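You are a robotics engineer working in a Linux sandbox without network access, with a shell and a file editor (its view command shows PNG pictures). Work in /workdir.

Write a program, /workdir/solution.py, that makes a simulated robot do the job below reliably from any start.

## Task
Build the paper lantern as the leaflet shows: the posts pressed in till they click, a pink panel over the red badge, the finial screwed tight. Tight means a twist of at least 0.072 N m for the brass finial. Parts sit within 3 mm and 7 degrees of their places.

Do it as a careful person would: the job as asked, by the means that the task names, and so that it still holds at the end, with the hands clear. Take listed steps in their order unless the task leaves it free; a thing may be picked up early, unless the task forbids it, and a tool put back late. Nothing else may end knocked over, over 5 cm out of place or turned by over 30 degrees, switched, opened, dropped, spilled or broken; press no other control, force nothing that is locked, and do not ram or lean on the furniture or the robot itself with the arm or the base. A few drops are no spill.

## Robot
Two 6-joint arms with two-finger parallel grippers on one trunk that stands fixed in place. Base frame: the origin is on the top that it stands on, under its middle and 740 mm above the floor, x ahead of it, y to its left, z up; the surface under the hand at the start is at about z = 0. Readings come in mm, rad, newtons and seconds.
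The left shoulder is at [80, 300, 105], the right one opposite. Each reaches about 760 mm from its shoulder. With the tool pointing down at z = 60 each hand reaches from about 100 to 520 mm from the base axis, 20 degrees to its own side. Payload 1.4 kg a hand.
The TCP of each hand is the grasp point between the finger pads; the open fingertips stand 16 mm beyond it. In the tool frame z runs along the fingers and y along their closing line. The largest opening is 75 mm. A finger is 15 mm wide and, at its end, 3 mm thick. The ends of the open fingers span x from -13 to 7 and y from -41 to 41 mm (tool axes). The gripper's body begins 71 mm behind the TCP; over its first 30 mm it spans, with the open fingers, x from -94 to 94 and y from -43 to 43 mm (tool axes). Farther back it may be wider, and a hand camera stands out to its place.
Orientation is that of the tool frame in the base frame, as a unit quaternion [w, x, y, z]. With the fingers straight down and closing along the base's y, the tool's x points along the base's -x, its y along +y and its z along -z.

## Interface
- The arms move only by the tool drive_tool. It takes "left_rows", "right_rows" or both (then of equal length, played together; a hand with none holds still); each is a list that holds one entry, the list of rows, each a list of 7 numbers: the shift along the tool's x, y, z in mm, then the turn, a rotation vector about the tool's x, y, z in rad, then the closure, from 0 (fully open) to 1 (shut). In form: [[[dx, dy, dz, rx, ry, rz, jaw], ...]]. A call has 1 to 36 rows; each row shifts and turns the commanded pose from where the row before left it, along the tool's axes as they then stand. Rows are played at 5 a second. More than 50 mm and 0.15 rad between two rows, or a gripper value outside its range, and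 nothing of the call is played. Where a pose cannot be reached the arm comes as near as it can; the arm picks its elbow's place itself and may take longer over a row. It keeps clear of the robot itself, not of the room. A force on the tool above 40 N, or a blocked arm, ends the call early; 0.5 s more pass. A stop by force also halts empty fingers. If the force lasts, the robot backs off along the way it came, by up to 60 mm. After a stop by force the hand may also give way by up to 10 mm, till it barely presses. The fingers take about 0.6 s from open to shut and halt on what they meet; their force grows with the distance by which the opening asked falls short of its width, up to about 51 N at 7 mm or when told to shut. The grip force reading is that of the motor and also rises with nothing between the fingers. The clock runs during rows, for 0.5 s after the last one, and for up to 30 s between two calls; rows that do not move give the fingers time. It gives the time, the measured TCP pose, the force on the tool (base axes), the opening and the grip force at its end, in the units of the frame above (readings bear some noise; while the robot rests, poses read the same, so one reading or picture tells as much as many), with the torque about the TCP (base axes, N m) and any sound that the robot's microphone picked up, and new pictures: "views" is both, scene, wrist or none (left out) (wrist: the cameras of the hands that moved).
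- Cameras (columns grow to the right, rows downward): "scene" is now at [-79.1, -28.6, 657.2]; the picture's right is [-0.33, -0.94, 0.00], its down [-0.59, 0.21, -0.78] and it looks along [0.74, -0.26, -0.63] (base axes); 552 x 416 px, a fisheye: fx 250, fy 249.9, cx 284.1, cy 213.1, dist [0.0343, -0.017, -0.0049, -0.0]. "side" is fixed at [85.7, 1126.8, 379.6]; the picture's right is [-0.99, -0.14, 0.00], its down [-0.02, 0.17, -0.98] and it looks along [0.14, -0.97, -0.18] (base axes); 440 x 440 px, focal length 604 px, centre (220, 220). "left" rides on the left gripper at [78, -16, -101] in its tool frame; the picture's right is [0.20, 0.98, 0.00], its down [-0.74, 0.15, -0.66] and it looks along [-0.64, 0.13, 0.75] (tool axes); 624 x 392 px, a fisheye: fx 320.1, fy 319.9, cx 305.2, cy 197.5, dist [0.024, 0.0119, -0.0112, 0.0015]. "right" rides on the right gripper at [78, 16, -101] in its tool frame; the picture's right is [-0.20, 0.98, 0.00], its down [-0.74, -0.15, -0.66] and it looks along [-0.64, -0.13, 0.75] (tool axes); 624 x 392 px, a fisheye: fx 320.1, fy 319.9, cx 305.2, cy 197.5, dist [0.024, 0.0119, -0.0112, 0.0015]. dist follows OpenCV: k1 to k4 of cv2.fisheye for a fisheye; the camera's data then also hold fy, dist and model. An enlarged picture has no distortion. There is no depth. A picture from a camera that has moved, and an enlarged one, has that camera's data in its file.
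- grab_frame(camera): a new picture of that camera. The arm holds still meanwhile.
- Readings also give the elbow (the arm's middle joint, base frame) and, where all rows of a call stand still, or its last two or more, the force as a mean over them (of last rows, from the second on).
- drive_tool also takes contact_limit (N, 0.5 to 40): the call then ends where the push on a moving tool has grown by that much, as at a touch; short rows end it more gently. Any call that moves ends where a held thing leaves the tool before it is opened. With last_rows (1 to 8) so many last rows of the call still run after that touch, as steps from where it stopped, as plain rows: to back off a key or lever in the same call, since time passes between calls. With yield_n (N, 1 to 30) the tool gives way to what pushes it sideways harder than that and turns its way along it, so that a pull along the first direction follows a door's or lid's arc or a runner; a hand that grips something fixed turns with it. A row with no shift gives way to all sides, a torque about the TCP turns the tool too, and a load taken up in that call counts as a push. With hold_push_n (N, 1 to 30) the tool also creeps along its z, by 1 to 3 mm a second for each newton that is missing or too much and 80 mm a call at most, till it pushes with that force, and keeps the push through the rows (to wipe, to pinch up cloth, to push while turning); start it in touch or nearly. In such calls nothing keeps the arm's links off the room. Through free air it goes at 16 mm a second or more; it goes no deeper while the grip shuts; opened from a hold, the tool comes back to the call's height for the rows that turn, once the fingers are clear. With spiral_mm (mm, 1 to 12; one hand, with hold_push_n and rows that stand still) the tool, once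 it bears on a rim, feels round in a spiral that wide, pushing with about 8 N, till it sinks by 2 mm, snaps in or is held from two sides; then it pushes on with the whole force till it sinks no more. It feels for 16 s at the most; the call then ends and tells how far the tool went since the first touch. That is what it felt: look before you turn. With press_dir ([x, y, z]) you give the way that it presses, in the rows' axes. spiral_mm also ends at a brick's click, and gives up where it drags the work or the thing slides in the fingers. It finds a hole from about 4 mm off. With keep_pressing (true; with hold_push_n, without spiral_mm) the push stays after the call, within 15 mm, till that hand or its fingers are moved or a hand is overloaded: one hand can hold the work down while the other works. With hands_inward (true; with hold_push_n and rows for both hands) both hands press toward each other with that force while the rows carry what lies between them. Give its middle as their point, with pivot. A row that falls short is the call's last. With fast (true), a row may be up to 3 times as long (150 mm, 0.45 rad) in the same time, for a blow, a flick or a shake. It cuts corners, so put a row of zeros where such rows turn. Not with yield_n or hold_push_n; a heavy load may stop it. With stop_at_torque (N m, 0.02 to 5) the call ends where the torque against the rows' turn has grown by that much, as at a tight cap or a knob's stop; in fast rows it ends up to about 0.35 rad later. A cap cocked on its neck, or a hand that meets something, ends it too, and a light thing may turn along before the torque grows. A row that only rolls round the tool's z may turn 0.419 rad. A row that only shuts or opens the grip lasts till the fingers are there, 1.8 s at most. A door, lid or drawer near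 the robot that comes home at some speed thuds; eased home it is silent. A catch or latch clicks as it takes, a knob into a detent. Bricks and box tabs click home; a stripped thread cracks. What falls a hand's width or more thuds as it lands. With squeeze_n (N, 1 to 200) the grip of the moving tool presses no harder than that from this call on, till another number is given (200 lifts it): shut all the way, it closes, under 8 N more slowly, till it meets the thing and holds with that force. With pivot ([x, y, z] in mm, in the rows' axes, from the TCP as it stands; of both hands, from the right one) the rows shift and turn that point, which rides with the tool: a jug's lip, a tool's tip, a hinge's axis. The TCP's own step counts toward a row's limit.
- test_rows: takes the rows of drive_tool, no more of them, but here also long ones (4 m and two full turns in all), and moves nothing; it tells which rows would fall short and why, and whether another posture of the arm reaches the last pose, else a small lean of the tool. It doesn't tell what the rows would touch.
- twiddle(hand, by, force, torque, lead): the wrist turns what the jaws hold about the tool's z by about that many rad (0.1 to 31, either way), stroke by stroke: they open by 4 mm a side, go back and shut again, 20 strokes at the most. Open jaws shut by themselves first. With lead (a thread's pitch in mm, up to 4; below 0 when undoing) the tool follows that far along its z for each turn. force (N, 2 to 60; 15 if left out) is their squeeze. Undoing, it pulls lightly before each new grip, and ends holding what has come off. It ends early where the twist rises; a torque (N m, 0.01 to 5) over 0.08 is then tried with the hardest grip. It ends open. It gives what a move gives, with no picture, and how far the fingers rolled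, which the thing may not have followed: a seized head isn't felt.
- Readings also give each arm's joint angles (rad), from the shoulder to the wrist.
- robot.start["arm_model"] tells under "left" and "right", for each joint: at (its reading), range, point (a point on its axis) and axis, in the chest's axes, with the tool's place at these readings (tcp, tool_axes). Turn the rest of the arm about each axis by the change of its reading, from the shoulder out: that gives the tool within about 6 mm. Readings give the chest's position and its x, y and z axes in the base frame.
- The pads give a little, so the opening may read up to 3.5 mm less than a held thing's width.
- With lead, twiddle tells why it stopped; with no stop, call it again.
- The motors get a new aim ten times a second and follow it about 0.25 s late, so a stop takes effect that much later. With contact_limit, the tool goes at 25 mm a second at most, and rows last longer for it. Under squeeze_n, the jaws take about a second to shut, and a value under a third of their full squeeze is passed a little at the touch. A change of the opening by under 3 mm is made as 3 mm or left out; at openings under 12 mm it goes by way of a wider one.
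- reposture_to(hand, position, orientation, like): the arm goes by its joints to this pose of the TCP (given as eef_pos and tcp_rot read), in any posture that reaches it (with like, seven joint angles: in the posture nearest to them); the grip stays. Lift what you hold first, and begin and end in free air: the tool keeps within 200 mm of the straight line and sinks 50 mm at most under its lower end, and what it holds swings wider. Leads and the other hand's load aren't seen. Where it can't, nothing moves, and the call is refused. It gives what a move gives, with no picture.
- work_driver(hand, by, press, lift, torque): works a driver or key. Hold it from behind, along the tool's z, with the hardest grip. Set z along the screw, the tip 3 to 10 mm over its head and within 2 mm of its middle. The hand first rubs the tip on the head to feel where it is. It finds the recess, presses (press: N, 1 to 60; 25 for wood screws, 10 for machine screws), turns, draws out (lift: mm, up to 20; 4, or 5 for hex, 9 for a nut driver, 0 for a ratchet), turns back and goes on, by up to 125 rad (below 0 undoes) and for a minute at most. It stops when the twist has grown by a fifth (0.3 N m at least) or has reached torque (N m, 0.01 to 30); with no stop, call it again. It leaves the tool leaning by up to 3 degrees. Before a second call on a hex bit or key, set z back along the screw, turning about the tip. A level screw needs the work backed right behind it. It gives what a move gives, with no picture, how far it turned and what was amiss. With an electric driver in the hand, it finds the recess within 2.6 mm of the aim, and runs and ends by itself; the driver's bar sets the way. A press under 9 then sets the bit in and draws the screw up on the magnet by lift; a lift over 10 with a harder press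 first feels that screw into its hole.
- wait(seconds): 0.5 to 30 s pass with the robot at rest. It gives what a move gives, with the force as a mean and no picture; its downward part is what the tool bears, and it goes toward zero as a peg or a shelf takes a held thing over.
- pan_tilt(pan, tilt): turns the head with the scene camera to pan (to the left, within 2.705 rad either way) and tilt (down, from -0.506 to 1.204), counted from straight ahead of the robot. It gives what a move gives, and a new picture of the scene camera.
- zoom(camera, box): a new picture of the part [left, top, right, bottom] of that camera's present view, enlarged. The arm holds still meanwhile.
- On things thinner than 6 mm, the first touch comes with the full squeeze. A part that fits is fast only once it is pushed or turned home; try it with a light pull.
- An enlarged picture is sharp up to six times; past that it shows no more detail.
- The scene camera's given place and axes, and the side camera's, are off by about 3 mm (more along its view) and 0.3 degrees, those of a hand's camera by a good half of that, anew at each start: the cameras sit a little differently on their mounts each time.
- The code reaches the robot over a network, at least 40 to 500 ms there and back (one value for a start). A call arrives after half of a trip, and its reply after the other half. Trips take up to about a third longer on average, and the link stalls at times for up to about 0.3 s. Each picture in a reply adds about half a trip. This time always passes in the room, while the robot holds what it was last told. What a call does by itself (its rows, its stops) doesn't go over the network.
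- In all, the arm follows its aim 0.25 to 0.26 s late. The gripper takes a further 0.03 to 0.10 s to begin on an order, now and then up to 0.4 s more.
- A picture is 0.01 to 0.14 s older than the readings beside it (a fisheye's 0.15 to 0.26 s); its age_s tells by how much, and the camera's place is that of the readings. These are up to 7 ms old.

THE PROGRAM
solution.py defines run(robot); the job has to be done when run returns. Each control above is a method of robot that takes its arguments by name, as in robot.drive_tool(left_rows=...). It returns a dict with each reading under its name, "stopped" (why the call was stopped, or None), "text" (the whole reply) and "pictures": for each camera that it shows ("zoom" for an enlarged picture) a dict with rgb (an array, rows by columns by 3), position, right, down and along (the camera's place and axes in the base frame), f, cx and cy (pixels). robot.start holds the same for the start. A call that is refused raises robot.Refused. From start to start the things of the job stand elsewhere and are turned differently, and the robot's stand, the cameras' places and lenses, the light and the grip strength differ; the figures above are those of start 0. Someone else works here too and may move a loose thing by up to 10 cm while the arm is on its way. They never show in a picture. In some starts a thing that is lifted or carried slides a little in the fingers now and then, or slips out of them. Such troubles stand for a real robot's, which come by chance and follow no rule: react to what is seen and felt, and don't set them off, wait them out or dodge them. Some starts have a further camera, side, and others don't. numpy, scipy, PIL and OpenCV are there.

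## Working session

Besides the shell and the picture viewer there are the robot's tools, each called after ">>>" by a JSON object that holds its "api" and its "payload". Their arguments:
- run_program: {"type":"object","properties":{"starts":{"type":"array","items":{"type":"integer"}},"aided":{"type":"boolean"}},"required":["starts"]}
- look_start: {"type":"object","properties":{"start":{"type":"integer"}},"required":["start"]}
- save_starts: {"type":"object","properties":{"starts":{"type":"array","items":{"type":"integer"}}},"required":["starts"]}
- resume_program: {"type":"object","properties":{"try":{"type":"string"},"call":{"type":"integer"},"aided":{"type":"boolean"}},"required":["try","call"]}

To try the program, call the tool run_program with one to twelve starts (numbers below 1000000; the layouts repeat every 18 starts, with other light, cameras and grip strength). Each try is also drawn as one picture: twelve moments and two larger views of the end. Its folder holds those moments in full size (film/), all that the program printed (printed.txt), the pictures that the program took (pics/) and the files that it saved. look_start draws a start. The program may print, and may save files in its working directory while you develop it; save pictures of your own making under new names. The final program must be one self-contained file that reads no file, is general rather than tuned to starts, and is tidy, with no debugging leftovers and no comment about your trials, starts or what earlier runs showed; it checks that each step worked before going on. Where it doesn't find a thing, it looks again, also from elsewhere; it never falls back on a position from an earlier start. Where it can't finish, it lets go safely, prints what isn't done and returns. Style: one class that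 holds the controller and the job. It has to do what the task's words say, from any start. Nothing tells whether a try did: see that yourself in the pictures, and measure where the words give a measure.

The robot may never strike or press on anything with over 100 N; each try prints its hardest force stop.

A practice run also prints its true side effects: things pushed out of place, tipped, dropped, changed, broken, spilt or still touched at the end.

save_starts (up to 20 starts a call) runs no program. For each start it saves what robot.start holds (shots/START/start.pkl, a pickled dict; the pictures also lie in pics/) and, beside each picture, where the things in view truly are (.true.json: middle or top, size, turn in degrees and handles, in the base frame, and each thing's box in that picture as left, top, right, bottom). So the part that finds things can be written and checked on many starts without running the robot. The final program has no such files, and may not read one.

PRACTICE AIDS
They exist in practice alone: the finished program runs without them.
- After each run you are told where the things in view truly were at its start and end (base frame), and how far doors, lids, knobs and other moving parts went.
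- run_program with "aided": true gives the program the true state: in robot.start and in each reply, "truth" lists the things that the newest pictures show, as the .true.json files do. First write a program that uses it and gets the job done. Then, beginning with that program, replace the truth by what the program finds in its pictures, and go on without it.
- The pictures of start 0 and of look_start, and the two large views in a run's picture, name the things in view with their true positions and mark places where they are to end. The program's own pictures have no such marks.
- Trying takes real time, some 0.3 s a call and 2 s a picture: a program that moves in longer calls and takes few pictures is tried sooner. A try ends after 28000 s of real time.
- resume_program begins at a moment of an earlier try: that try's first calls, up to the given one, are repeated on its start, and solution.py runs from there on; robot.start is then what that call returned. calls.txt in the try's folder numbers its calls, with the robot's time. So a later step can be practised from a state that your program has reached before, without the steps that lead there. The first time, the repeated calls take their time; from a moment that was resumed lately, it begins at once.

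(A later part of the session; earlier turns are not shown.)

```bash
cd /workdir && cat src/f_see.py src/g_move.py src/h_plan.py src/i_hand.py
```

```text
    # ------------------------------------------------------------ looking

    def turn_head(self, point):
        ahead = point - self.head[:3, 3]
        reply = self.robot.pan_tilt(pan=float(np.arctan2(ahead[1], ahead[0])),
                                    tilt=float(min(np.arctan2(-ahead[2], length(ahead[:2])), 1.2)))
        self.wide_view = self.take(reply)['pictures']['scene']

    def enlarge(self, camera, view, point, radius):
        seen = apply(inv(camera_pose(view)), point)
        size = np.array(view['rgb'].shape[1::-1])
        half = np.clip(view['f'] * radius / length(seen), size[0] / 14, size[1] / 2 - 1)
        middle = np.clip(project(view, seen), half, size - half)
        corners = [int(v) for v in (*(middle - half), *(middle + half))]
        return self.robot.zoom(camera=camera, box=corners)['pictures']['zoom']

    def snap(self, camera, point=None, radius=0):
        """A picture from the head or a hand; with a radius it is enlarged round the point."""
        if camera == 'scene':
            if unit(apply(inv(camera_pose(self.wide_view)), point))[2] < np.cos(.5):
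                self.turn_head(point)
            return self.recall({**self.enlarge(camera, self.wide_view, point, radius), 'node': 'scene'})
        arm, node = self.arms[camera], camera + ' camera'
        view = {**self.take(self.robot.grab_frame(camera=camera))['pictures'][camera], 'node': node}
        self.take_posture(arm, camera_pose(view) @ inv(arm.mount))
        if not radius:
            return view
        picture = self.enlarge(camera, view, apply(camera_pose(view) @ inv(self.where(node)), point), radius)
        self.attach(self.nodes['close-up'], node, inv(camera_pose(view)) @ camera_pose(picture), np.zeros(6))
        return {**picture, 'node': 'close-up'}

    def recall(self, picture):
        """Takes the head to be turned as it was for this picture."""
        if picture['node'] == 'scene':
            self.head = camera_pose(picture)
        return picture

    def shape_of(self, name):
        """The shape of a part or a kind of part; the base's includes all that sits on it."""
        shape = self.kinds[self.parts[name].kind if name in self.parts else name].shape
        seated = [(self.kinds[part.kind].plain, part.local)
                  for part in self.parts.values() if part.parent == name == 'base']
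        return joined([(shape, np.eye(4))] + seated) if seated else shape

    def hider(self, camera, name):
        """A test for which points of the camera's frame are hidden by all but the named shape."""
        C = self.where(camera)
        balls = []
        for side, arm in self.arms.items():
            middles, radii = body_balls(arm.foot.local, self.posture(arm), hand_balls(side, arm.width))
            middles = apply(inv(C), middles[0])
            outside = length(middles) > radii + 12
            balls.append((middles[outside], radii[outside] + (2.5 if arm.calibrated else 8)))
        middles, radii = (np.concatenate(v) for v in zip(*balls))
        others = [(self.kinds[part.kind].plain, inv(C) @ self.where(part.name))
                  for part in self.parts.values()
                  if part.name != name and not part.parent == name == 'base']
        buried = self.parts[name].buried if name in self.parts else -20

        def hides(points):
            hidden = behind_balls(points, middles, radii) | (apply(C, points)[:, 2] < buried - 1)
            for shape, T in others:
                if behind_balls(points, apply(T, [shape.middle]), length(shape.half[None]) * 2).any():
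                    hidden |= behind_shape(points, shape, T, 0.6)
            return hidden
        return hides

    def fit_part(self, picture, name, tries):
        """The best fit of a part within the present doubt, or None if too little of it shows."""
        kind = self.parts[name].kind
        expected, slopes = self.relation(picture['node'], name)
        spread = slopes @ self.covariance @ slopes.T + np.diag(2 * FINEST) ** 2
        fit = fit_outline(suited(picture, kind), self.shape_of(name), expected, spread,
                          self.hider(picture['node'], name), tries)
        return fit if fit and fit.shown >= 90 else None

    def measure(self, picture, name, least=0.55, tries=5):
        """Fits a part in the picture and, if it is there, corrects the whole estimate.

        Returns whether it is there, or None if the picture cannot tell.
        """
        kind, fit = self.parts[name].kind, self.fit_part(picture, name, tries)
        if not fit:
            return None
        if fit.score < least - self.kinds[kind].faint or fit.surprise > 60:
            return False
        expected, slopes = self.relation(picture['node'], name)
        away = gap(expected, fit.T)
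        floor = FINEST + .04 * np.repeat(length(away.reshape(2, 3)), 3)
        if kind == 'panel' and abs(unit(inv(fit.T)[:3, 3] - 55 * UP)[1]) < .2:
            floor += [3, 0, 3, 0, .04, 0]
        soften = inv(np.eye(6) + fit.information * floor ** 2)
        self.correct(slopes, soften @ fit.information, soften @ (fit.pull + fit.information @ away))
        return True

    def measure_movable(self, pictures, part, deviations, axes):
        """Measures a part that may have moved by so much, which it has if it then fits better."""
        kept = self.covariance.copy()
        near = [self.fit_part(picture, part.name, 3) for picture in pictures]
        self.doubt(part, deviations, axes)
        far = [fit and fit.score < .88 and self.fit_part(picture, part.name, 8)
               for fit, picture in zip(near, pictures)]
        gains = np.array([b.score - max(a.score, .45) if b else 0 for a, b in zip(near, far)])
        if gains.max() < .06:
            self.covariance, gains = kept, 0 * gains
        return [self.measure(pictures[k], part.name, tries=8) for k in np.argsort(-gains, kind='stable')]

    def middle(self, name):
        return apply(self.where(name), self.kinds[self.parts[name].kind].shape.middle)


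    # ------------------------------------------------------------ keeping clear

    def obstacles(self, skip=()):
        """The table, the far side with the leaflet and crockery, the side bounds and the parts."""
        blocks = [block(2000, 2000, -500, 0), block(300, 2000, 0, 145, (832, 0)),
                  (pose((512, 0, 0), (0, 29 * DEG, 0)) @ pose((50, 0, 155)), np.array([50, 2000, 155])),
                  block(2000, 100, 0, 1500, (0, self.right_bound - 100)),
                  block(50, 50, 0, 110), (pose((0, 0, 100), (0, -12 * DEG, 0)), np.array([35, 35, 700]))]
        if self.left_bound is not None:
            blocks.append(block(1000, 300, 0, 58, (1180, self.left_bound + 300)))
        if self.unseen():
            blocks.append(block(300, 2000, 0, 66, (400, 0)))
        for name, part in self.parts.items():
            if name not in skip:
                T = self.where(name)
                blocks += [(T @ B, half) for B, half in self.kinds[part.kind].blocks]
        return blocks + self.racks

    def clearance(self, arm, Q, hand, blocks, other_arm=True):
        """The least free distance of the arm in each posture."""
        middles, radii = body_balls(arm.foot.local, Q, hand)
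        gaps = [(distance_to_block(middles[:, 2:], *B) - radii[2:]).min(1) for B in blocks]
        own = length(middles[:, 18:, None] - middles[:, None, :6]) - radii[18:, None] - radii[:6]
        gaps.append(own.min((1, 2)) - 10)
        if other_arm:
            other = self.other(arm)
            theirs, sizes = body_balls(other.foot.local, self.posture(other), HAND_BULK)
            between_arms = length(middles[:, :, None] - theirs[0]) - radii[:, None] - sizes
            gaps.append(between_arms.min((1, 2)) - 25)
        return np.min(gaps, 0)

    def other(self, arm):
        return self.arms['left' if arm.side == 'right' else 'right']

    def hand_with_load(self, arm):
        hand = hand_balls(arm.side, max(arm.width, 75 * (1 - arm.jaw)))
        if arm.load:
            balls = self.kinds[arm.load.kind].balls
            hand = np.r_[hand, np.c_[apply(arm.load.local, balls[:, :3]), balls[:, 3]]]
        return hand

    def room(self, arm, Q):
        return joint_room(Q - arm.offset - arm.sag * weight_torques(np.nan_to_num(Q)))

    def find_way(self, arm, goal):
        """Postures from here to the goal, joined by free straight moves of the joints."""
        ends = np.array([self.posture(arm), goal])
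        hand = self.hand_with_load(arm)
        blocks = self.obstacles([arm.load.name] if arm.load else [])
        tight = self.clearance(arm, ends, hand, blocks)
        places = tool_at(arm.foot.local, ends)[:, :3, 3]

        def free(Q):
            away = length(tool_at(arm.foot.local, Q)[:, None, :3, 3] - places)
            need = np.minimum((np.minimum(.7 * tight, tight - 1) + .15 * away).min(1), 22)
            return self.clearance(arm, Q, hand, blocks) > need

        def distance(a, b):
            return length((a - b) * [450, 400, 300, 200, 170, 100])

        def leg_is_free(a, b):
            return free(np.linspace(a, b, 3 + int(distance(a, b) / 14))).all()

        if leg_is_free(*ends):
            return [goal]
        for spread in (.12, .3, .5):
            share = np.clip(self.random.uniform(-.4, 1.4, (70, 1)), 0, 1)
            lifts = self.random.uniform(0, 1, (70, 1)) * [0, -.4, -.2, 0, 0, 0]
            stops = ends[0] + share * (goal - ends[0]) + lifts + spread * self.random.normal(size=(70, 6))
            stops = np.clip(stops, JOINT_LOW + .06 + arm.offset, JOINT_HIGH - .06 + arm.offset)
            stops = np.r_[ends, stops[free(stops)]]
            cost = distance(stops[:, None], stops) + 60
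            cost[0, 1] = cost[1, 0] = np.inf
            proven = set()
            for _ in range(120):
                before, way = dijkstra(cost, indices=1, return_predecessors=True)[1], [0]
                if before[0] < 0:
                    break
                while way[-1] != 1:
                    way.append(before[way[-1]])
                for leg in zip(way, way[1:]):
                    if leg not in proven and not leg_is_free(*stops[list(leg)]):
                        cost[leg] = cost[leg[::-1]] = np.inf
                        break
                    proven.add(leg)
                else:
                    return list(stops[way[1:]])
        raise Setback(f'no free way for the {arm.side} arm')

    # ------------------------------------------------------------ moving

    def play(self, arm, aims, rest=1, **options):
        """Plays commanded poses, one a row, and then rests for some rows."""
        aims = [arm.aim, *aims]
        aims += aims[-1:] * rest
        for i in range(0, len(aims) - 1, 36):
            batch = aims[i:i + 37]
            rows = [[*map(float, gap(a, b)), float(arm.jaw)] for a, b in zip(batch, batch[1:])]
            reply = self.take(self.robot.drive_tool(**{arm.side + '_rows': [rows]}, **options))
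            arm.aim = batch[-1]
            if reply['stopped']:
                arm.aim, arm.way = tool_at(ARM_FOOT[arm.side], arm.q), np.zeros(6)
            if arm.load and (arm.width < arm.hold.width / 2 or 'left the tool' in reply['text']):
                name = arm.load.name
                self.lose(arm.load)
                raise Setback(f'the {name} has slipped from the fingers')
            if reply['stopped']:
                raise Setback(f'the {arm.side} arm was {reply["stopped"]}')
        return reply

    def follow(self, arm, Q, rest=1, push=0., **options):
        """Moves through true postures, one a row, leading each joint by its friction and play."""
        commands, last = [], self.posture(arm)
        for q in Q:
            arm.way = np.where(abs(q - last) > 4e-4, np.sign(q - last), arm.way)
            commands.append(q + (JOINT_LAG + JOINT_PLAY) * arm.way)
            last = q
        commands = np.array(commands) - self.misreading(arm, np.asarray(Q)) + arm.trim + push
        commands = np.clip(commands, JOINT_LOW, JOINT_HIGH)
        aims = []
        for T in tool_at(ARM_FOOT[arm.side], commands):
            last = aims[-1] if aims else arm.aim
            step = gap(last, T)
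            count = int(max(length(step[:3]) / 46, length(step[3:]) / .14)) + 1
            aims += [between(last, T, k / count) for k in range(1, count)] + [T]
        reply = self.play(arm, aims, rest, **options)
        arm.missed = Q[-1] - self.posture(arm)
        return reply

    def travel(self, arm, goal):
        """Goes to a true posture by a free way."""
        last, stops = self.posture(arm), self.find_way(arm, goal)
        for stop in stops:
            poses = tool_at(arm.foot.local, np.linspace(last, stop, 11))
            steps = np.array([gap(a, b) for a, b in zip(poses, poses[1:])])
            rows = 3 + int(12 * max(length(steps[:, :3]).max() / 40, length(steps[:, 3:]).max() / .125))
            share = np.linspace(0, 1, rows + 1)[1:, None]
            share -= np.sin(2 * np.pi * share) / (2 * np.pi) * .25
            arm.trim = arm.trim * .6
            self.follow(arm, last + share * (stop - last), rest=int(stop is stops[-1]))
            last = stop

    def line_to(self, arm, T, step):
        """The true postures along the straight way to a tool pose, a step apart."""
        here = self.where(arm.side)
        away = gap(here, T)
        count = 1 + int(max(length(away[:3]), 120 * length(away[3:])) / step)
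        Q = joints_for(arm.foot.local, np.array([between(here, T, (k + 1) / count)
                                                 for k in range(count)]))
        if self.room(arm, Q).min() < -.01:
            raise Setback(f'the {arm.side} arm cannot reach')
        return Q

    def reach(self, arm, T):
        return self.line_to(arm, T, 1e4)[0]

    def glide(self, arm, T, step=8, **options):
        return self.follow(arm, self.line_to(arm, T, step), **options)

    def settle(self, arm, goal, within, point=(0, 0, 0), tries=5):
        """Works the joints' friction off till this point of the tool is where the goal has it."""
        T = tool_at(arm.foot.local, goal)
        for _ in range(tries):
            here = self.where(arm.side)
            off = length((apply(here, point) - apply(T, point)) * [1, 1, .4])
            if off < within and length(gap(here, T)[3:]) < .012 * within:
                return
            arm.trim = np.clip(arm.trim + .5 * arm.missed, -.04, .04)
            self.follow(arm, [goal])

    def set_jaws(self, arm, opening, **options):
        arm.jaw = 1 - opening / 75
        return self.play(arm, [], rest=2, **options)

    def draw_back(self, arm, wider=0):
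        """Opens the hand that stands round a part and draws it back as far as it can."""
        hold, arm.hold = arm.hold, None
        self.set_jaws(arm, hold.opening + wider)
        backs = np.array([raised(-back) for back in np.linspace(0, hold.back, 8)[1:]])
        Q = joints_for(arm.foot.local, self.where(arm.side) @ backs)
        Q = Q[np.minimum.accumulate(self.room(arm, Q)) > -.01]
        if len(Q):
            self.follow(arm, Q)

    # ------------------------------------------------------------ choosing grips

    def grips(self, kind, tilts=None):
        """Ways to hold an upright part: the tool's pose in its frame, where to let go, a cost."""
        hold, corners = HOLDS[kind], np.concatenate(self.kinds[kind].shape.solids)
        best, least, most = tilts or hold.tilts
        grips = []
        for rank, (height, x, z, let_go) in enumerate(hold.spots):
            for tilt in range(least, most + 1, 4):
                G = raised(height) @ tool_turn(0, tilt * DEG) @ pose((-x, 0, -z))
                if apply(inv(G), corners)[:, 2].min() > -63:
                    cost = (best - tilt) * .3 if tilt < best else tilt - best
                    grips += [(turn @ G, let_go, cost + 7 * rank) for turn in turns(hold.sides)]
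        return grips

    def eased(self, arm, T, foot, most):
        """Postures for tool poses, leant outward round a part's foot as little as the wrist needs.

        Also returns by how much they lean.
        """
        outward = spin(2, np.arctan2(*(foot - arm.foot.local[:3, 3])[1::-1]))
        outward[:3, 3] = foot
        leans = np.linspace(0, most, 1 + int(np.ceil(most / (.75 * DEG))))
        Q = joints_for(arm.foot.local, outward @ spin(1, -leans) @ inv(outward) @ T[..., None, :, :])
        best = (np.minimum(self.room(arm, Q), .045) - .02 * leans).argmax(-1)
        return np.take_along_axis(Q, best[..., None, None], -2)[..., 0, :], leans[best]

    def strain(self, arm, Q):
        """A cost for postures near a joint limit or far out, where the arm is softest."""
        room = self.room(arm, Q)
        Q = np.nan_to_num(Q)
        strain = (150 * np.maximum(.12 - room, 0) + 25 * np.maximum(1.3 - Q[..., 2], 0) ** 2
                  + 10 * np.maximum(Q[..., 1], 0) ** 2 + 5 * Q[..., 4] ** 2 + Q[..., 5] ** 2)
        return np.where(room > .03, strain, np.inf)

    def plan(self, part, seat, sides=ARM_FOOT, tilts=None):
        """The best arm, grip and turn of the seat for putting a part on this seat (a world pose)."""
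        hold, seat_turns = HOLDS[part.kind], turns(self.kinds[part.kind].ways)
        G, let_go, cost = (np.array(v) for v in zip(*self.grips(part.kind, tilts)))
        T, back = self.where(part.name), raised(-hold.back)
        picks = np.stack([T @ G @ back, T @ G, raised(hold.lift) @ T @ G], 1)
        seats = seat @ seat_turns @ G[:, None]
        loose = seats.copy()
        loose[..., 2, 3] += let_go[:, None]
        heights = [hold.entry + HOVER] + [height for height, _ in hold.leeway[1:-1]]
        options = []
        for side in sides:
            arm = self.arms[side]
            Qa = joints_for(arm.foot.local, picks)
            down, leans = zip(*(self.eased(arm, raised(h) @ seats, seat[:3, 3] + h * UP,
                                           np.interp(h, *zip(*hold.leeway)) * DEG) for h in heights))
            Qb = np.stack([*down, joints_for(arm.foot.local, loose),
                           joints_for(arm.foot.local, loose @ back)], 2)
            strain = self.strain(arm, Qb).max(2) + leans[0] / DEG
            strain[strain > np.sort(strain, 1)[:, 1:2]] = np.inf
            total = (cost + self.strain(arm, Qa).max(1))[:, None] + 1.5 * strain
            options += [(total[g, k], side, g, k, Qa[g], Qb[g, k])
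                        for g, k in zip(*np.nonzero(np.isfinite(total)))]
        blocks = self.obstacles([part.name])
        best = None
        for total, side, g, k, Qa, Qb in sorted(options, key=lambda option: option[0])[:200]:
            if best and total > best.cost:
                break
            arm = self.arms[side]
            free = self.clearance(arm, np.r_[Qa, Qb], hand_balls(side, hold.opening), blocks, False).min()
            total += 3 * max(hold.free + 6 - free, 0)
            if free > hold.free and not (best and best.cost < total):
                best = Record(cost=total, arm=arm, grip=G[g], turn=seat_turns[k], let_go=let_go[g])
        return best
    # ------------------------------------------------------------ places for the arms

    def viewpoints(self, arm, point, near, far, margin):
        """Free postures from which the hand's camera sees the point over its fingers."""
        Q = self.random.uniform([-.7, -.6, .8, .5, -.7, -1.6], [.7, 1.1, 2.4, 1.45, .7, 1.6], (15000, 6))
        Q[:, 0] += np.arctan2(*(point - arm.foot.local[:3, 3])[1::-1])
        C = tool_at(arm.foot.local, Q) @ arm.mount
        seen = np.einsum('nij,ni->nj', C[:, :3, :3], point - C[:, :3, 3])
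        Q = Q[(length(seen) > near) & (length(seen) < far) & (unit(seen) @ unit(np.array([0, -.25, 1])) > .97)
              & (C[:, 2, 3] - point[2] > .65 * length(seen)) & (self.room(arm, Q) > .05)]
        if len(Q):
            Q = Q[self.clearance(arm, Q, self.hand_with_load(arm), self.obstacles()) > margin]
        return Q

    def park(self, arm, points, worth=1., berth=0):
        """Puts an arm where it hides the least of these points from the head, and keeps off them."""
        outward = 1 if arm.side == 'left' else -1
        Q = np.array([self.posture(arm)] + [
            (outward * swing, *rest, 0, 0) for swing in np.arange(-1.35, 2.1, .15)
            for rest in ((-.6, 1.9, 1.2), (-.2, 1.6, 1.3), (.15, 1.2, 1.3), (.55, .8, 1.2))])
        free = self.clearance(arm, Q, self.hand_with_load(arm), self.obstacles())
        middles, radii = body_balls(arm.foot.local, Q, HAND_BULK)
        eye, worth = self.head[:3, 3], worth * np.ones(len(points))
        cost = np.array([behind_balls(points - eye, balls - eye, radii + 15) @ worth
                         for balls in middles]) / worth.sum() * 100
        cost += 1e3 * (free < min(free[0], 12)) + 5 * np.maximum(25 - free, 0)
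        cost[1:] += 3 + 1.5 * length(Q[1:] - Q[0])
        if berth:
            nearest = (length(middles[:, 2:, None] - points) - radii[2:, None]).min((1, 2))
            cost += .5 * np.maximum(berth - nearest, 0)
        if cost.argmin():
            self.travel(arm, Q[cost.argmin()])

    def make_way(self, arm, *names):
        """Parks the other arm clear of this one's work between the named parts."""
        places = np.array([self.middle(name) for name in names])
        path = np.linspace(places[0], places[-1], 5)
        self.park(self.other(arm), np.concatenate([path + (60 * a, 60 * b, z) for a, b in CORNERS
                                                   for z in (0, 150)]), berth=200)

    def look(self, camera, names, radius=0):
        """Takes a picture and measures the named parts in it; tells for each if it is there."""
        picture = self.snap(camera, self.middle(names[0]), radius)
        return [self.measure(picture, name) for name in names]

    def calibrate(self, arm, views=4):
        """Learns an arm's errors by looking at the base from several postures."""
        seen = []
        arm.jaw = 0
        for _ in range(2 * views):
            Q = self.viewpoints(arm, self.middle('base'), 190, 330, 25 if seen else 45)
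            if not len(Q):
                continue
            merit = -length(Q - self.posture(arm))
            if seen:
                merit = .3 * merit + length((Q[:, None] - seen) * [2, 1.5, 1.5, 1.5, 1.5, .8]).min(1)
            self.travel(arm, Q[merit.argmax()])
            picture = self.snap(arm.side)
            if self.measure(picture, 'base', least=.62, tries=12):
                seen.append(self.posture(arm))
                self.read_badge(picture)
                for part in self.parts.values():
                    if part.kind in ('post', 'frame', 'roof', 'light') and part.parent != 'base':
                        self.measure(picture, part.name, least=.7, tries=1)
            if len(seen) == views:
                arm.calibrated = True
                return
        raise Setback(f'the {arm.side} camera does not find the base')
```

```bash
cd /workdir && cat src/j_place.py
```

```text
    # ------------------------------------------------------------ picking and placing

    def sight_loose(self, arm, part):
        """Measures a part before it is taken; if it is not there, it counts as lost."""
        self.doubt(part, [1, 1, .3, .005, .005, .01], pose(part.local[:3, 3]))
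        if not (self.look(arm.side, [part.name])[0] or self.look('scene', [part.name], 110)[0]):
            self.lose(part)
            raise Setback(f'the {part.name} is not where it was')

    def pick(self, part, arm, grip):
        hold = HOLDS[part.kind]
        back = raised(-hold.back)
        arm.jaw = 1 - hold.opening / 75
        self.travel(arm, self.reach(arm, self.where(part.name) @ grip @ back))
        self.sight_loose(arm, part)
        self.settle(arm, self.reach(arm, self.where(part.name) @ grip @ back), 4)
        arm.hold = hold
        self.glide(arm, self.where(part.name) @ grip)
        if self.look(arm.side, [part.name])[0] is False:
            self.sight_loose(arm, part)
        self.settle(arm, self.reach(arm, self.where(part.name) @ grip), 1.3)
        off = gap(grip, inv(self.where(part.name)) @ self.where(arm.side))
        self.set_jaws(arm, 0, squeeze_n=hold.squeeze)
        if abs(arm.width - hold.width) > min(4, hold.width / 2):
            self.lose(part)
            raise Setback(f'the {part.name} is not in the fingers')
        arm.load, part.buried, part.origin, self.heard = part, -20, self.where(arm.side), ''
        self.attach(part, arm.side, inv(grip @ nudge(off * [1, 0, 1, 0, 1, 0])),
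                    [1.2, .3, 1.2, .008, .04, .008], np.eye(4))
        self.glide(arm, raised(hold.lift) @ self.where(arm.side), step=5)

    def seat_of(self, part):
        return self.where('base') @ part.seat

    def off_seat(self, part):
        return gap(self.seat_of(part), self.where(part.name))

    def height(self, part):
        return self.off_seat(part)[2]

    def over_seat(self, arm, height, cant=0, shift=0):
        """The true posture that has the held part at this height over its seat.

        With a cant, that is the height of its lower corner, which is shifted outward.
        """
        part, side = arm.load, np.sign(cant)
        corner = pose((side * self.kinds[part.kind].shape.half[0], 0, 0))
        lead = self.seat_of(part) @ pose((*arm.aside + (side * shift, 0), height)) @ corner
        q = self.eased(arm, lead @ spin(1, cant) @ inv(part.local @ corner), lead[:3, 3], 16 * DEG)[0]
        if self.room(arm, q) < -.01:
            raise Setback(f'the {arm.side} arm cannot reach')
        return q

    def lower(self, arm, height, step=3):
        """Moves the held part up or down over its seat."""
        here = self.height(arm.load)
        heights = np.linspace(here, height, 2 + int(abs(height - here) / step))[1:]
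        self.follow(arm, [self.over_seat(arm, h) for h in heights])

    def sight_lantern(self, pictures):
        """Measures the lantern, which any touch may have shifted, and the frame on it."""
        base, frame = self.parts['base'], self.parts['frame']
        self.doubt(base, [.3, .3, 0, 0, 0, .004], base.local)
        seen = self.measure_movable(pictures, base, [5, 5, 0, 0, 0, .06], base.local)
        if False in seen and not any(seen):
            self.lose(base)
            raise Setback('the base is not where it was')
        if frame.parent == 'base':
            for picture in pictures:
                self.measure(picture, frame.name, tries=2)

    def sight_load(self, arm):
        """Measures the lantern and the held part with two cameras."""
        part = arm.load
        point = (self.middle(part.name) + self.seat_of(part)[:3, 3]) / 2
        pictures = self.snap('scene', point, 125), self.snap(arm.side)
        self.sight_lantern(pictures)
        return self.sight_held(pictures, arm)

    def sight_held(self, pictures, arm):
        """Measures the held part, which may have slid in the fingers."""
        self.doubt(arm.load, [.7, .05, .7, .001, .015, .001])
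        twirl = .08 if arm.hold.sides > 4 else .005
        return any(self.measure_movable(pictures, arm.load, [6, .3, 8, .005, .08, twirl], np.eye(4)))

    def show_face(self, arm, q):
        """Measures the held panel near this posture, but turned so that the head sees its face."""
        Q = q + self.random.normal(size=(400, 6)) * [.1, .12, .12, .15, .35, .5]
        Q = Q[self.room(arm, Q) > .03]
        Q = np.r_[[q], Q[self.clearance(arm, Q, self.hand_with_load(arm), self.obstacles([arm.load.name])) > 12]]
        middles, radii = body_balls(arm.foot.local, Q, hand_balls(arm.side, arm.width))
        eye, P = self.head[:3, 3], tool_at(arm.foot.local, Q) @ arm.load.local
        faces = apply(P, [(x, 0, z) for x in (-36, 0, 36) for z in (0, 20, 40, 60)]) - eye
        shown = [(~behind_balls(face, balls - eye, radii + 4)).mean() for face, balls in zip(faces, middles)]
        merit = np.minimum(shown * abs((unit(faces.mean(1)) * P[:, :3, 1]).sum(1)), .45) - .1 * length(Q - q)
        if merit[0] < min(.35, merit.max()):
            self.travel(arm, Q[merit.argmax()])
            self.sight_load(arm)

    def bear_down(self, arm, force, rest=2):
        """Bears down on the held part where it belongs."""
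        q = self.over_seat(arm, 0)
        twists = joint_twists(arm.foot.local, q)
        foot = self.seat_of(arm.load)[:3, 3]
        torques = -force * 1e-3 * (twists[:3] + np.cross(twists[3:].T, foot).T)[2]
        self.follow(arm, [q], rest, push=torques / JOINT_STIFFNESS)

    def line_up(self, arm, height, within, *canted):
        """Comes down to this height over the seat till the part is in line.

        So the joints already run the way they will when it enters.
        """
        Q = [self.over_seat(arm, height + h, *canted) for h in (7, 7, 4.5, 2, 0)]
        goal = (tool_at(arm.foot.local, Q[-1]) @ arm.load.local)[:3, 3]
        for _ in range(5):
            self.follow(arm, Q)
            if length((self.where(arm.load.name)[:3, 3] - goal) * [1, 1, .3]) < within:
                return
            arm.trim = np.clip(arm.trim + .6 * arm.missed, -.04, .04)

    def drop_in(self, arm, aside):
        """Lowers the held part straight into its opening. Tells if it went in."""
        hold = arm.hold
        self.travel(arm, self.over_seat(arm, hold.entry + HOVER + 3))
        self.sight_load(arm)
        arm.aside = aside
        self.line_up(arm, hold.entry + 4, hold.within * .8)
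        for deeper in (0, 7):
            self.lower(arm, max(hold.entry - 11, 0) - deeper)
            if 'snap' in self.heard or self.height(arm.load) < hold.entry - 3:
                return True
        return False

    def slot_in(self, arm, aside):
        """Puts one corner of the held panel into its groove, bears it against the groove's floor
        and rights the panel as it sinks. Tells if it went in.
        """
        part, top = arm.load, arm.hold.entry
        canted = self.seat_of(part) @ raised(top + HOVER) @ spin(1, np.array([-CANT, CANT]))
        cant = (-CANT, CANT)[self.room(arm, joints_for(arm.foot.local, canted @ inv(part.local))).argmax()]
        self.show_face(arm, self.over_seat(arm, top + HOVER + 5, cant))
        self.travel(arm, self.over_seat(arm, top + HOVER + 5, cant))
        self.sight_load(arm)
        arm.aside = aside
        self.line_up(arm, top + 4, arm.hold.within, cant, -2)
        way = [(-1, 1, -2), (2, 1, -2), (4.5, 1, -2), (5, 1, -2), (5.5, 1, 1), (6, 1, 3.5), (6, 1, 3.5),
               (8, .7, 3.5), (11, .45, 3), (14, .25, 2)]
        self.follow(arm, [self.over_seat(arm, top - depth, cant * share, shift) for depth, share, shift in way])
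        return self.height(part) + 37 * abs(self.off_seat(part)[4]) < top - 3.5

    def enter(self, arm):
        """Brings the held part into its opening, feeling a little to the sides if it is stopped."""
        part, hold = arm.load, arm.hold
        if length(self.off_seat(part)[:2]) > 30 and hold.entry < 20:
            self.travel(arm, self.over_seat(arm, hold.entry + 35))
            self.sight_held([self.snap(arm.side)], arm)
        for aside in hold.within * np.array(FEELING):
            arm.aside = np.zeros(2)
            if length(self.off_seat(part)[:2]) < 30 and self.height(part) < hold.entry + HOVER:
                self.lower(arm, hold.entry + HOVER + 4, step=5)
            if (self.slot_in if part.kind == 'panel' else self.drop_in)(arm, aside):
                return
        raise Setback(f'the {part.name} does not go in', weight=3)

    def sink(self, arm, height):
        """Lowers the held part in its opening. Where it catches, it is eased and moved aside."""
        part, hold = arm.load, arm.hold
        for aside in hold.within * np.array(FEELING[1:]):
            self.lower(arm, height, step=4)
            caught = self.height(part)
            if caught < height + 7.5 or 'snap' in self.heard:
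                return
            arm.aside = np.zeros(2)
            self.lower(arm, caught + 12)
            self.sight_load(arm)
            arm.aside = aside
            self.line_up(arm, caught + 3, hold.within)
        raise Setback(f'the {part.name} sticks', weight=3)

    def press_in(self, arm):
        """Bears down on the held post, harder and harder, till it clicks."""
        for force in (8, 13, 18, 24, 30, 36, 42):
            if 'snap' not in self.heard:
                self.bear_down(arm, force)
        self.bear_down(arm, 0)
        if 'snap' not in self.heard:
            raise Setback(f'the {arm.load.name} does not click')

    def sits_well(self, part, pictures):
        """Whether a part sits in its place, or None if it should show there and does not."""
        self.sight_lantern(pictures)
        seen = self.measure_movable(pictures, part, [2, 2, 6, .05, .05, .05], part.seat)
        if False in seen and not any(seen):
            return None
        off = gap(part.seat, part.local)
        return length([*off[:2], max(off[2], 0)]) < 2.8 and length(off[3:]) < 6 * DEG

    def check_seat(self, arm, part):
        """Looks at a part that has been let go; in doubt, again with the arm out of the way."""
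        place = self.middle(part.name)
        if self.sits_well(part, (self.snap('scene', place, 125), self.snap(arm.side))):
            return
        self.attach(part, 'base', part.seat, SEATED)
        self.make_way(self.other(arm), 'base')
        well = self.sits_well(part, [self.snap('scene', place, 125)])
        if well is None:
            self.lose(part)
            raise Setback(f'the {part.name} is not in its place')
        if not well:
            self.attach(part, None, self.where(part.name), [1, 1, 1, .01, .01, .02])
            raise Setback(f'the {part.name} sits badly')

    def place(self, arm):
        """Puts the held part on its seat, lets go and checks how it sits."""
        part, hold = arm.load, arm.hold
        if 'snap' not in self.heard:
            self.enter(arm)
        for height in [h for h in (82, 52, 26) if part.let_go + 9 < h < self.height(part)] + [part.let_go]:
            self.sink(arm, height)
        if part.kind == 'post':
            self.press_in(arm)
        elif hold.press:
            self.bear_down(arm, hold.press)
            self.bear_down(arm, 0)
        arm.load = None
        self.attach(part, 'base', part.seat, SEATED)
        self.draw_back(arm)
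        if part.kind != 'post':
            self.check_seat(arm, part)

    def put_back(self, arm):
        """Sets the held part down where it was taken."""
        part, hold = arm.load, arm.hold
        arm.aside = np.zeros(2)
        if part.seat is not None and length(self.off_seat(part)[:2]) < 30:
            self.lower(arm, hold.entry + HOVER + 4, step=5)
        over = self.reach(arm, raised(hold.lift) @ part.origin)
        self.travel(arm, over)
        self.settle(arm, over, 1)
        self.glide(arm, part.origin, step=4)
        self.lose(part)
        self.draw_back(arm)
```

```bash
cd /workdir && cat src/k_find.py
```

```text
    # ------------------------------------------------------------ finding the parts

    def patches(self, picture, kind):
        """The places on the table where a patch of a part's colour and size shows, with a merit."""
        step, look, hides = 3, LOOKS[kind], self.hider(picture['node'], kind)
        grid = np.stack(np.meshgrid(np.arange(0, 600., step), np.arange(-800, 750., step),
                                    look.height), -1)[:, :, 0]
        points = apply(inv(self.where(picture['node'])), grid)
        mask = tinted(picture, project(picture, points), look.tints) & (points[..., 2] > 0)
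        mask[mask] = ~hides(points[mask])
        near = cv2.GaussianBlur(mask.astype(np.float32), (0, 0), look.radius * .5 / step)
        r = int(2 * look.radius / step)
        padded = np.pad(near, r, 'edge')
        around = np.sort([np.roll(padded, np.int64(spot[:2]), (0, 1))[r:-r, r:-r]
                          for spot in ring(r, 0, sides=8)], 0)
        merit = near - around[:7].mean(0)
        x, y = grid[..., 0], grid[..., 1]
        peaks = (merit == cv2.dilate(merit, np.ones((15, 15)))) & (merit > .1)
        peaks &= (x < 535) & (y > -765) & ((x > 100) | (abs(abs(y) - 300) > 120))
        if self.left_bound is not None:
            peaks &= y < self.left_bound
        return zip(merit[peaks], grid[peaks] * [1, 1, 0])

    def fit_loose(self, picture, kind, place):
        """The best fit of a loose part near this place; its merit counts edges and colour."""
        look, shape = LOOKS[kind], self.shape_of(kind)
        before = heading(self.where(kind)) if kind == 'base' and kind in self.lost else 0
        C, hides = self.where(picture['node']), self.hider(picture['node'], kind)
        view, trials = suited(picture, kind), []
        slopes = self.relation(picture['node'], None)[1]
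        for stance in look.stances:
            T = inv(C) @ pose(place, (0, 0, before)) @ stance
            axes, sway = adjoint(inv(stance) @ pose(stance[:3, 3])), adjoint(inv(C @ T)) @ slopes
            reach = picture['f'] * (6 + .7 * look.radius) / length(T[:3, 3])
            T, merit = slide_onto_edges(view, shape, T, axes[:, :2] @ axes[:, :2].T, hides, reach)
            trials.append((merit, T, axes @ np.diag(look.doubt ** 2) @ axes.T + sway @ self.covariance @ sway.T))
        trials.sort(key=lambda trial: -trial[0])
        fits = [fit_outline(view, shape, T, spread, hides, 1) for _, T, spread in trials[:5]]
        fits = [fit for fit in fits if fit and fit.shown > 50]
        for fit in fits:
            rim, outward = fit.line.pixels[fit.line.rim], fit.line.normal[fit.line.rim]
            inside, outside = (tinted(picture, rim + way * outward, look.tints) for way in (-4, 4))
            colour = (inside.sum() - outside.sum()) / max(len(rim), 1)
            fit.merit += .15 if shape.half[2] > 60 else .4 * min(colour, .6)
            fit.share = fit.line.size.sum() / outline(view, shape, fit.T, lambda points: np.zeros(len(points), bool)).size.sum()
            fit.T = C @ fit.T
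        return max(fits, key=lambda fit: fit.merit, default=None)

    def confirm(self, picture, kind, place):
        """Fits a loose part near this place, closely; if it is there, it joins the estimate."""
        fit = self.fit_loose(picture, kind, place)
        shape, faint = self.shape_of(kind), self.kinds[kind].faint
        if not fit or fit.merit < .7 - faint:
            return False
        middle = self.hints[kind] = apply(fit.T, shape.middle)
        if picture['node'] == 'scene':
            picture = self.snap('scene', middle, 1.15 * length(shape.half) + 35)
            fit = self.fit_loose(picture, kind, place if kind == 'kit' else middle * [1, 1, 0])
        if not fit or fit.merit < .84 - faint or fit.share < .5:
            return False
        T, look = fit.T, LOOKS[kind]
        self.add_part(kind, kind, T, np.maximum([8, 8, 4, .02, .02, .08], look.doubt))
        if kind in ('base', 'kit'):
            self.rests_on(kind, 0)
        if not self.measure(picture, kind) or (kind == 'kit' and not self.unpack_kit(picture)):
            self.parts.pop(kind, None)
            return False
        if kind == 'base':
            self.badge_seen &= any(part.kind == 'post' and part.parent == 'base'
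                                   for part in self.parts.values())
            self.read_badge(picture)
        if kind == 'roof':
            if lean(T) < .03 and abs(T[2, 3] - BOARD) < 4:
                self.rests_on(kind, BOARD)
            if self.spare is None:
                self.spare = self.where(kind)[:3, 3]
            self.right_bound = min(self.right_bound, T[1, 3] - 290)
        if kind == 'finial' and lean(T) < .2 and self.spare is not None and length(T[:3, 3] - self.spare) < 40:
            self.rests_on(kind, self.spare[2])
        self.right_bound = min(self.right_bound, T[1, 3] - 120)
        return True

    def unpack_kit(self, picture):
        """Takes the posts and panels of their board as parts, if the panels' colours show."""
        kit, C = self.where('kit'), self.where(picture['node'])
        sorts = []
        for x in RACK_PLACES:
            rim = apply(inv(C) @ kit, [(x + 2, 112 + y, z) for y in (-32, 32) for z in range(92, 114, 3)])
            pink, green = (tinted(picture, project(picture, rim), [tint]).sum() for tint in (PINK, GREEN))
            sorts.append('pink panel' if pink > green else 'green panel' if green > pink else None)
        left_over = [sort for sort in ('pink panel', 'green panel') if sorts.count(sort) < 2]
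        if sorts.count(None) == len(left_over) == 1:
            sorts[sorts.index(None)] = left_over[0]
        if not sorts.count('pink panel') == sorts.count('green panel') == 2:
            return False
        del self.parts['kit']
        self.left_bound = kit[1, 3] + 200
        self.racks = [(kit @ T, half) for T, half in
                      [block(150, 120, 0, 8, (0, 72)), block(142, 14, 0, 24)]
                      + [block(11, 34, 0, 27, (x, 112)) for x in RACK_PLACES]]
        for k, (x, sort) in enumerate(zip(RACK_PLACES, sorts), 1):
            post = self.add_part(f'post {k}', 'post', pose((x, 0, 12)), [.7, .7, .5, .01, .01, .02], 'kit')
            post.buried, post.home = 26, post.local
            panel = self.add_part(f'{sort} {k}', 'panel', pose((x, 112, 8), (0, 0, -np.pi / 2)),
                                  [.8, 1.5, .5, .01, .04, .02], 'kit')
            panel.buried, panel.home, panel.sort = 29, panel.local, sort
        return True

    def read_badge(self, picture):
        """Turns the base's frame so that its badge is on the -y side, once the badge shows."""
        if self.badge_seen:
            return
        base = self.parts['base']
        spots = [(x, -56.5, z) for x in range(-15, 16, 5) for z in (12, 15, 18)]
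        for turn in turns(4):
            T = inv(self.where(picture['node'])) @ base.local @ turn
            facing = inv(T)[1, 3] < -80
            if facing and tinted(picture, project(picture, apply(T, spots)), [RED]).mean() > .4:
                A = adjoint(inv(turn))
                base.local, self.badge_seen = base.local @ turn, True
                self.covariance[base.states] = A @ self.covariance[base.states]
                self.covariance[:, base.states] = self.covariance[:, base.states] @ A.T
                for part in self.parts.values():
                    if part.parent == 'base':
                        part.local, part.seat = inv(turn) @ part.local, inv(turn) @ part.seat
                return

    def seek_badge(self):
        """Looks round the base for its badge, with either hand's camera."""
        arm = self.arms[self.random.choice(list(self.arms))]
        self.make_way(arm, 'base')
        self.calibrate(arm)
        if not self.badge_seen:
            raise Setback('cannot find the badge', weight=2)

    def search_pictures(self, pictures, kinds):
        """Looks for the kinds in the pictures. Returns the missing ones."""
        missing = []
        for kind in kinds:
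            found = sorted(((merit, k, place) for k, picture in enumerate(pictures)
                            for merit, place in self.patches(self.recall(picture), kind)),
                           key=lambda patch: -patch[0])
            found = [(k, place) for _, k, place in found[:6]]
            if kind == 'base' and kind in self.lost:
                spots = self.lost[kind] * [1, 1, 0] + ([(0, 0, 0)] + ring(65, 0, sides=6))
                found = [(k, spot) for spot in spots for k in range(len(pictures))] + found
            if not any(self.confirm(self.recall(pictures[k]), kind, place) for k, place in found):
                missing.append(kind)
        return missing

    def find(self, kinds, near=None):
        """Looks for loose parts over the table, round after round with the arms elsewhere."""
        table = np.array([(x, y, 20.) for x in range(70, 520, 30) for y in range(-720, 620, 30)])
        worth = np.ones(len(table)) if near is None else .01 + (length(table - near) < 150)
        for round_ in range(6):
            self.hints = {}
            if self.left_bound is not None:
                worth *= table[:, 1] < self.left_bound
            for arm in self.arms.values():
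                self.park(arm, table, worth)
            shown = ~self.hider('scene', None)(apply(inv(self.where('scene')), table))
            pictures, least = [], .1 * worth[shown].sum()
            for y in (-500, -180, 150, 450):
                tile = shown & (abs(table[:, 1] - y) < 225)
                if worth[tile & (abs(table[:, 1] - y) < 165)].sum() > least:
                    pictures.append((self.snap('scene', np.array([290., y, 30]), 270), tile))
            for _, tile in pictures:
                worth[tile] *= .1
            kinds = self.search_pictures([picture for picture, _ in pictures], kinds)
            worth /= worth.sum()
            for kind in set(kinds) & set(self.hints):
                around = length(table - self.hints[kind]) < LOOKS[kind].radius + 35
                worth += .5 * around / max(around.sum(), 1)
            if kinds and round_ > 1 and 'base' in self.parts:
                spot = table[np.argmax(worth * self.random.uniform(.7, 1, len(worth)))]
                worth[length(table - spot) < 120] *= .3
                kinds = self.search_pictures(self.peer_at(spot), kinds)
            if not kinds:
                return
        raise Setback('cannot find the ' + ', the '.join(kinds), weight=3)

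    def find_again(self, part, near):
        """Looks for a lost part: one from the board first where it stood, then over the table."""
        if part.kind in LOOKS:
            return self.find([part.kind], near)
        sort = part.sort
        for arm in self.arms.values():
            self.park(arm, apply(self.where('kit') @ part.home, self.kinds[part.kind].balls[:, :3]))
        self.add_part(part.name, part.kind, part.home, [2, 2, 1, .02, .04, .03], 'kit')
        part.sort, part.buried = sort, 28
        if not self.look('scene', [part.name], 110)[0]:
            del self.parts[part.name]
            raise Setback(f'cannot find the {part.name}', weight=4)

    def peer_at(self, point):
        """Pictures of a place from the hand that is nearer to it."""
        arm = self.arms['left' if point[1] > 0 else 'right']
        if not arm.calibrated:
            self.make_way(arm, 'base')
            self.calibrate(arm)
        Q = self.viewpoints(arm, point, 200, 400, 30)
        if arm.load or not len(Q):
            return []
        arm.jaw = 0
        self.travel(arm, Q[length(Q - self.posture(arm)).argmin()])
        return [self.snap(arm.side)]

    def survey(self):
        """Lifts the hands over whatever may stand on the table, and finds the parts."""
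        if not self.racks:
            self.racks = [block(200, 2000, 0, 142, (350, 0))]
            for arm in self.arms.values():
                lifts = np.linspace(0, .3, 5)[1:, None] * [0, 1, 0, 0, 0, 0]
                self.follow(arm, self.posture(arm) - lifts, 0)
        self.find(self.unseen())

    def unseen(self):
        seen = [*self.parts, *self.lost] + ['kit'] * (self.left_bound is not None)
        return [kind for kind in LOOKS if kind not in seen]
```

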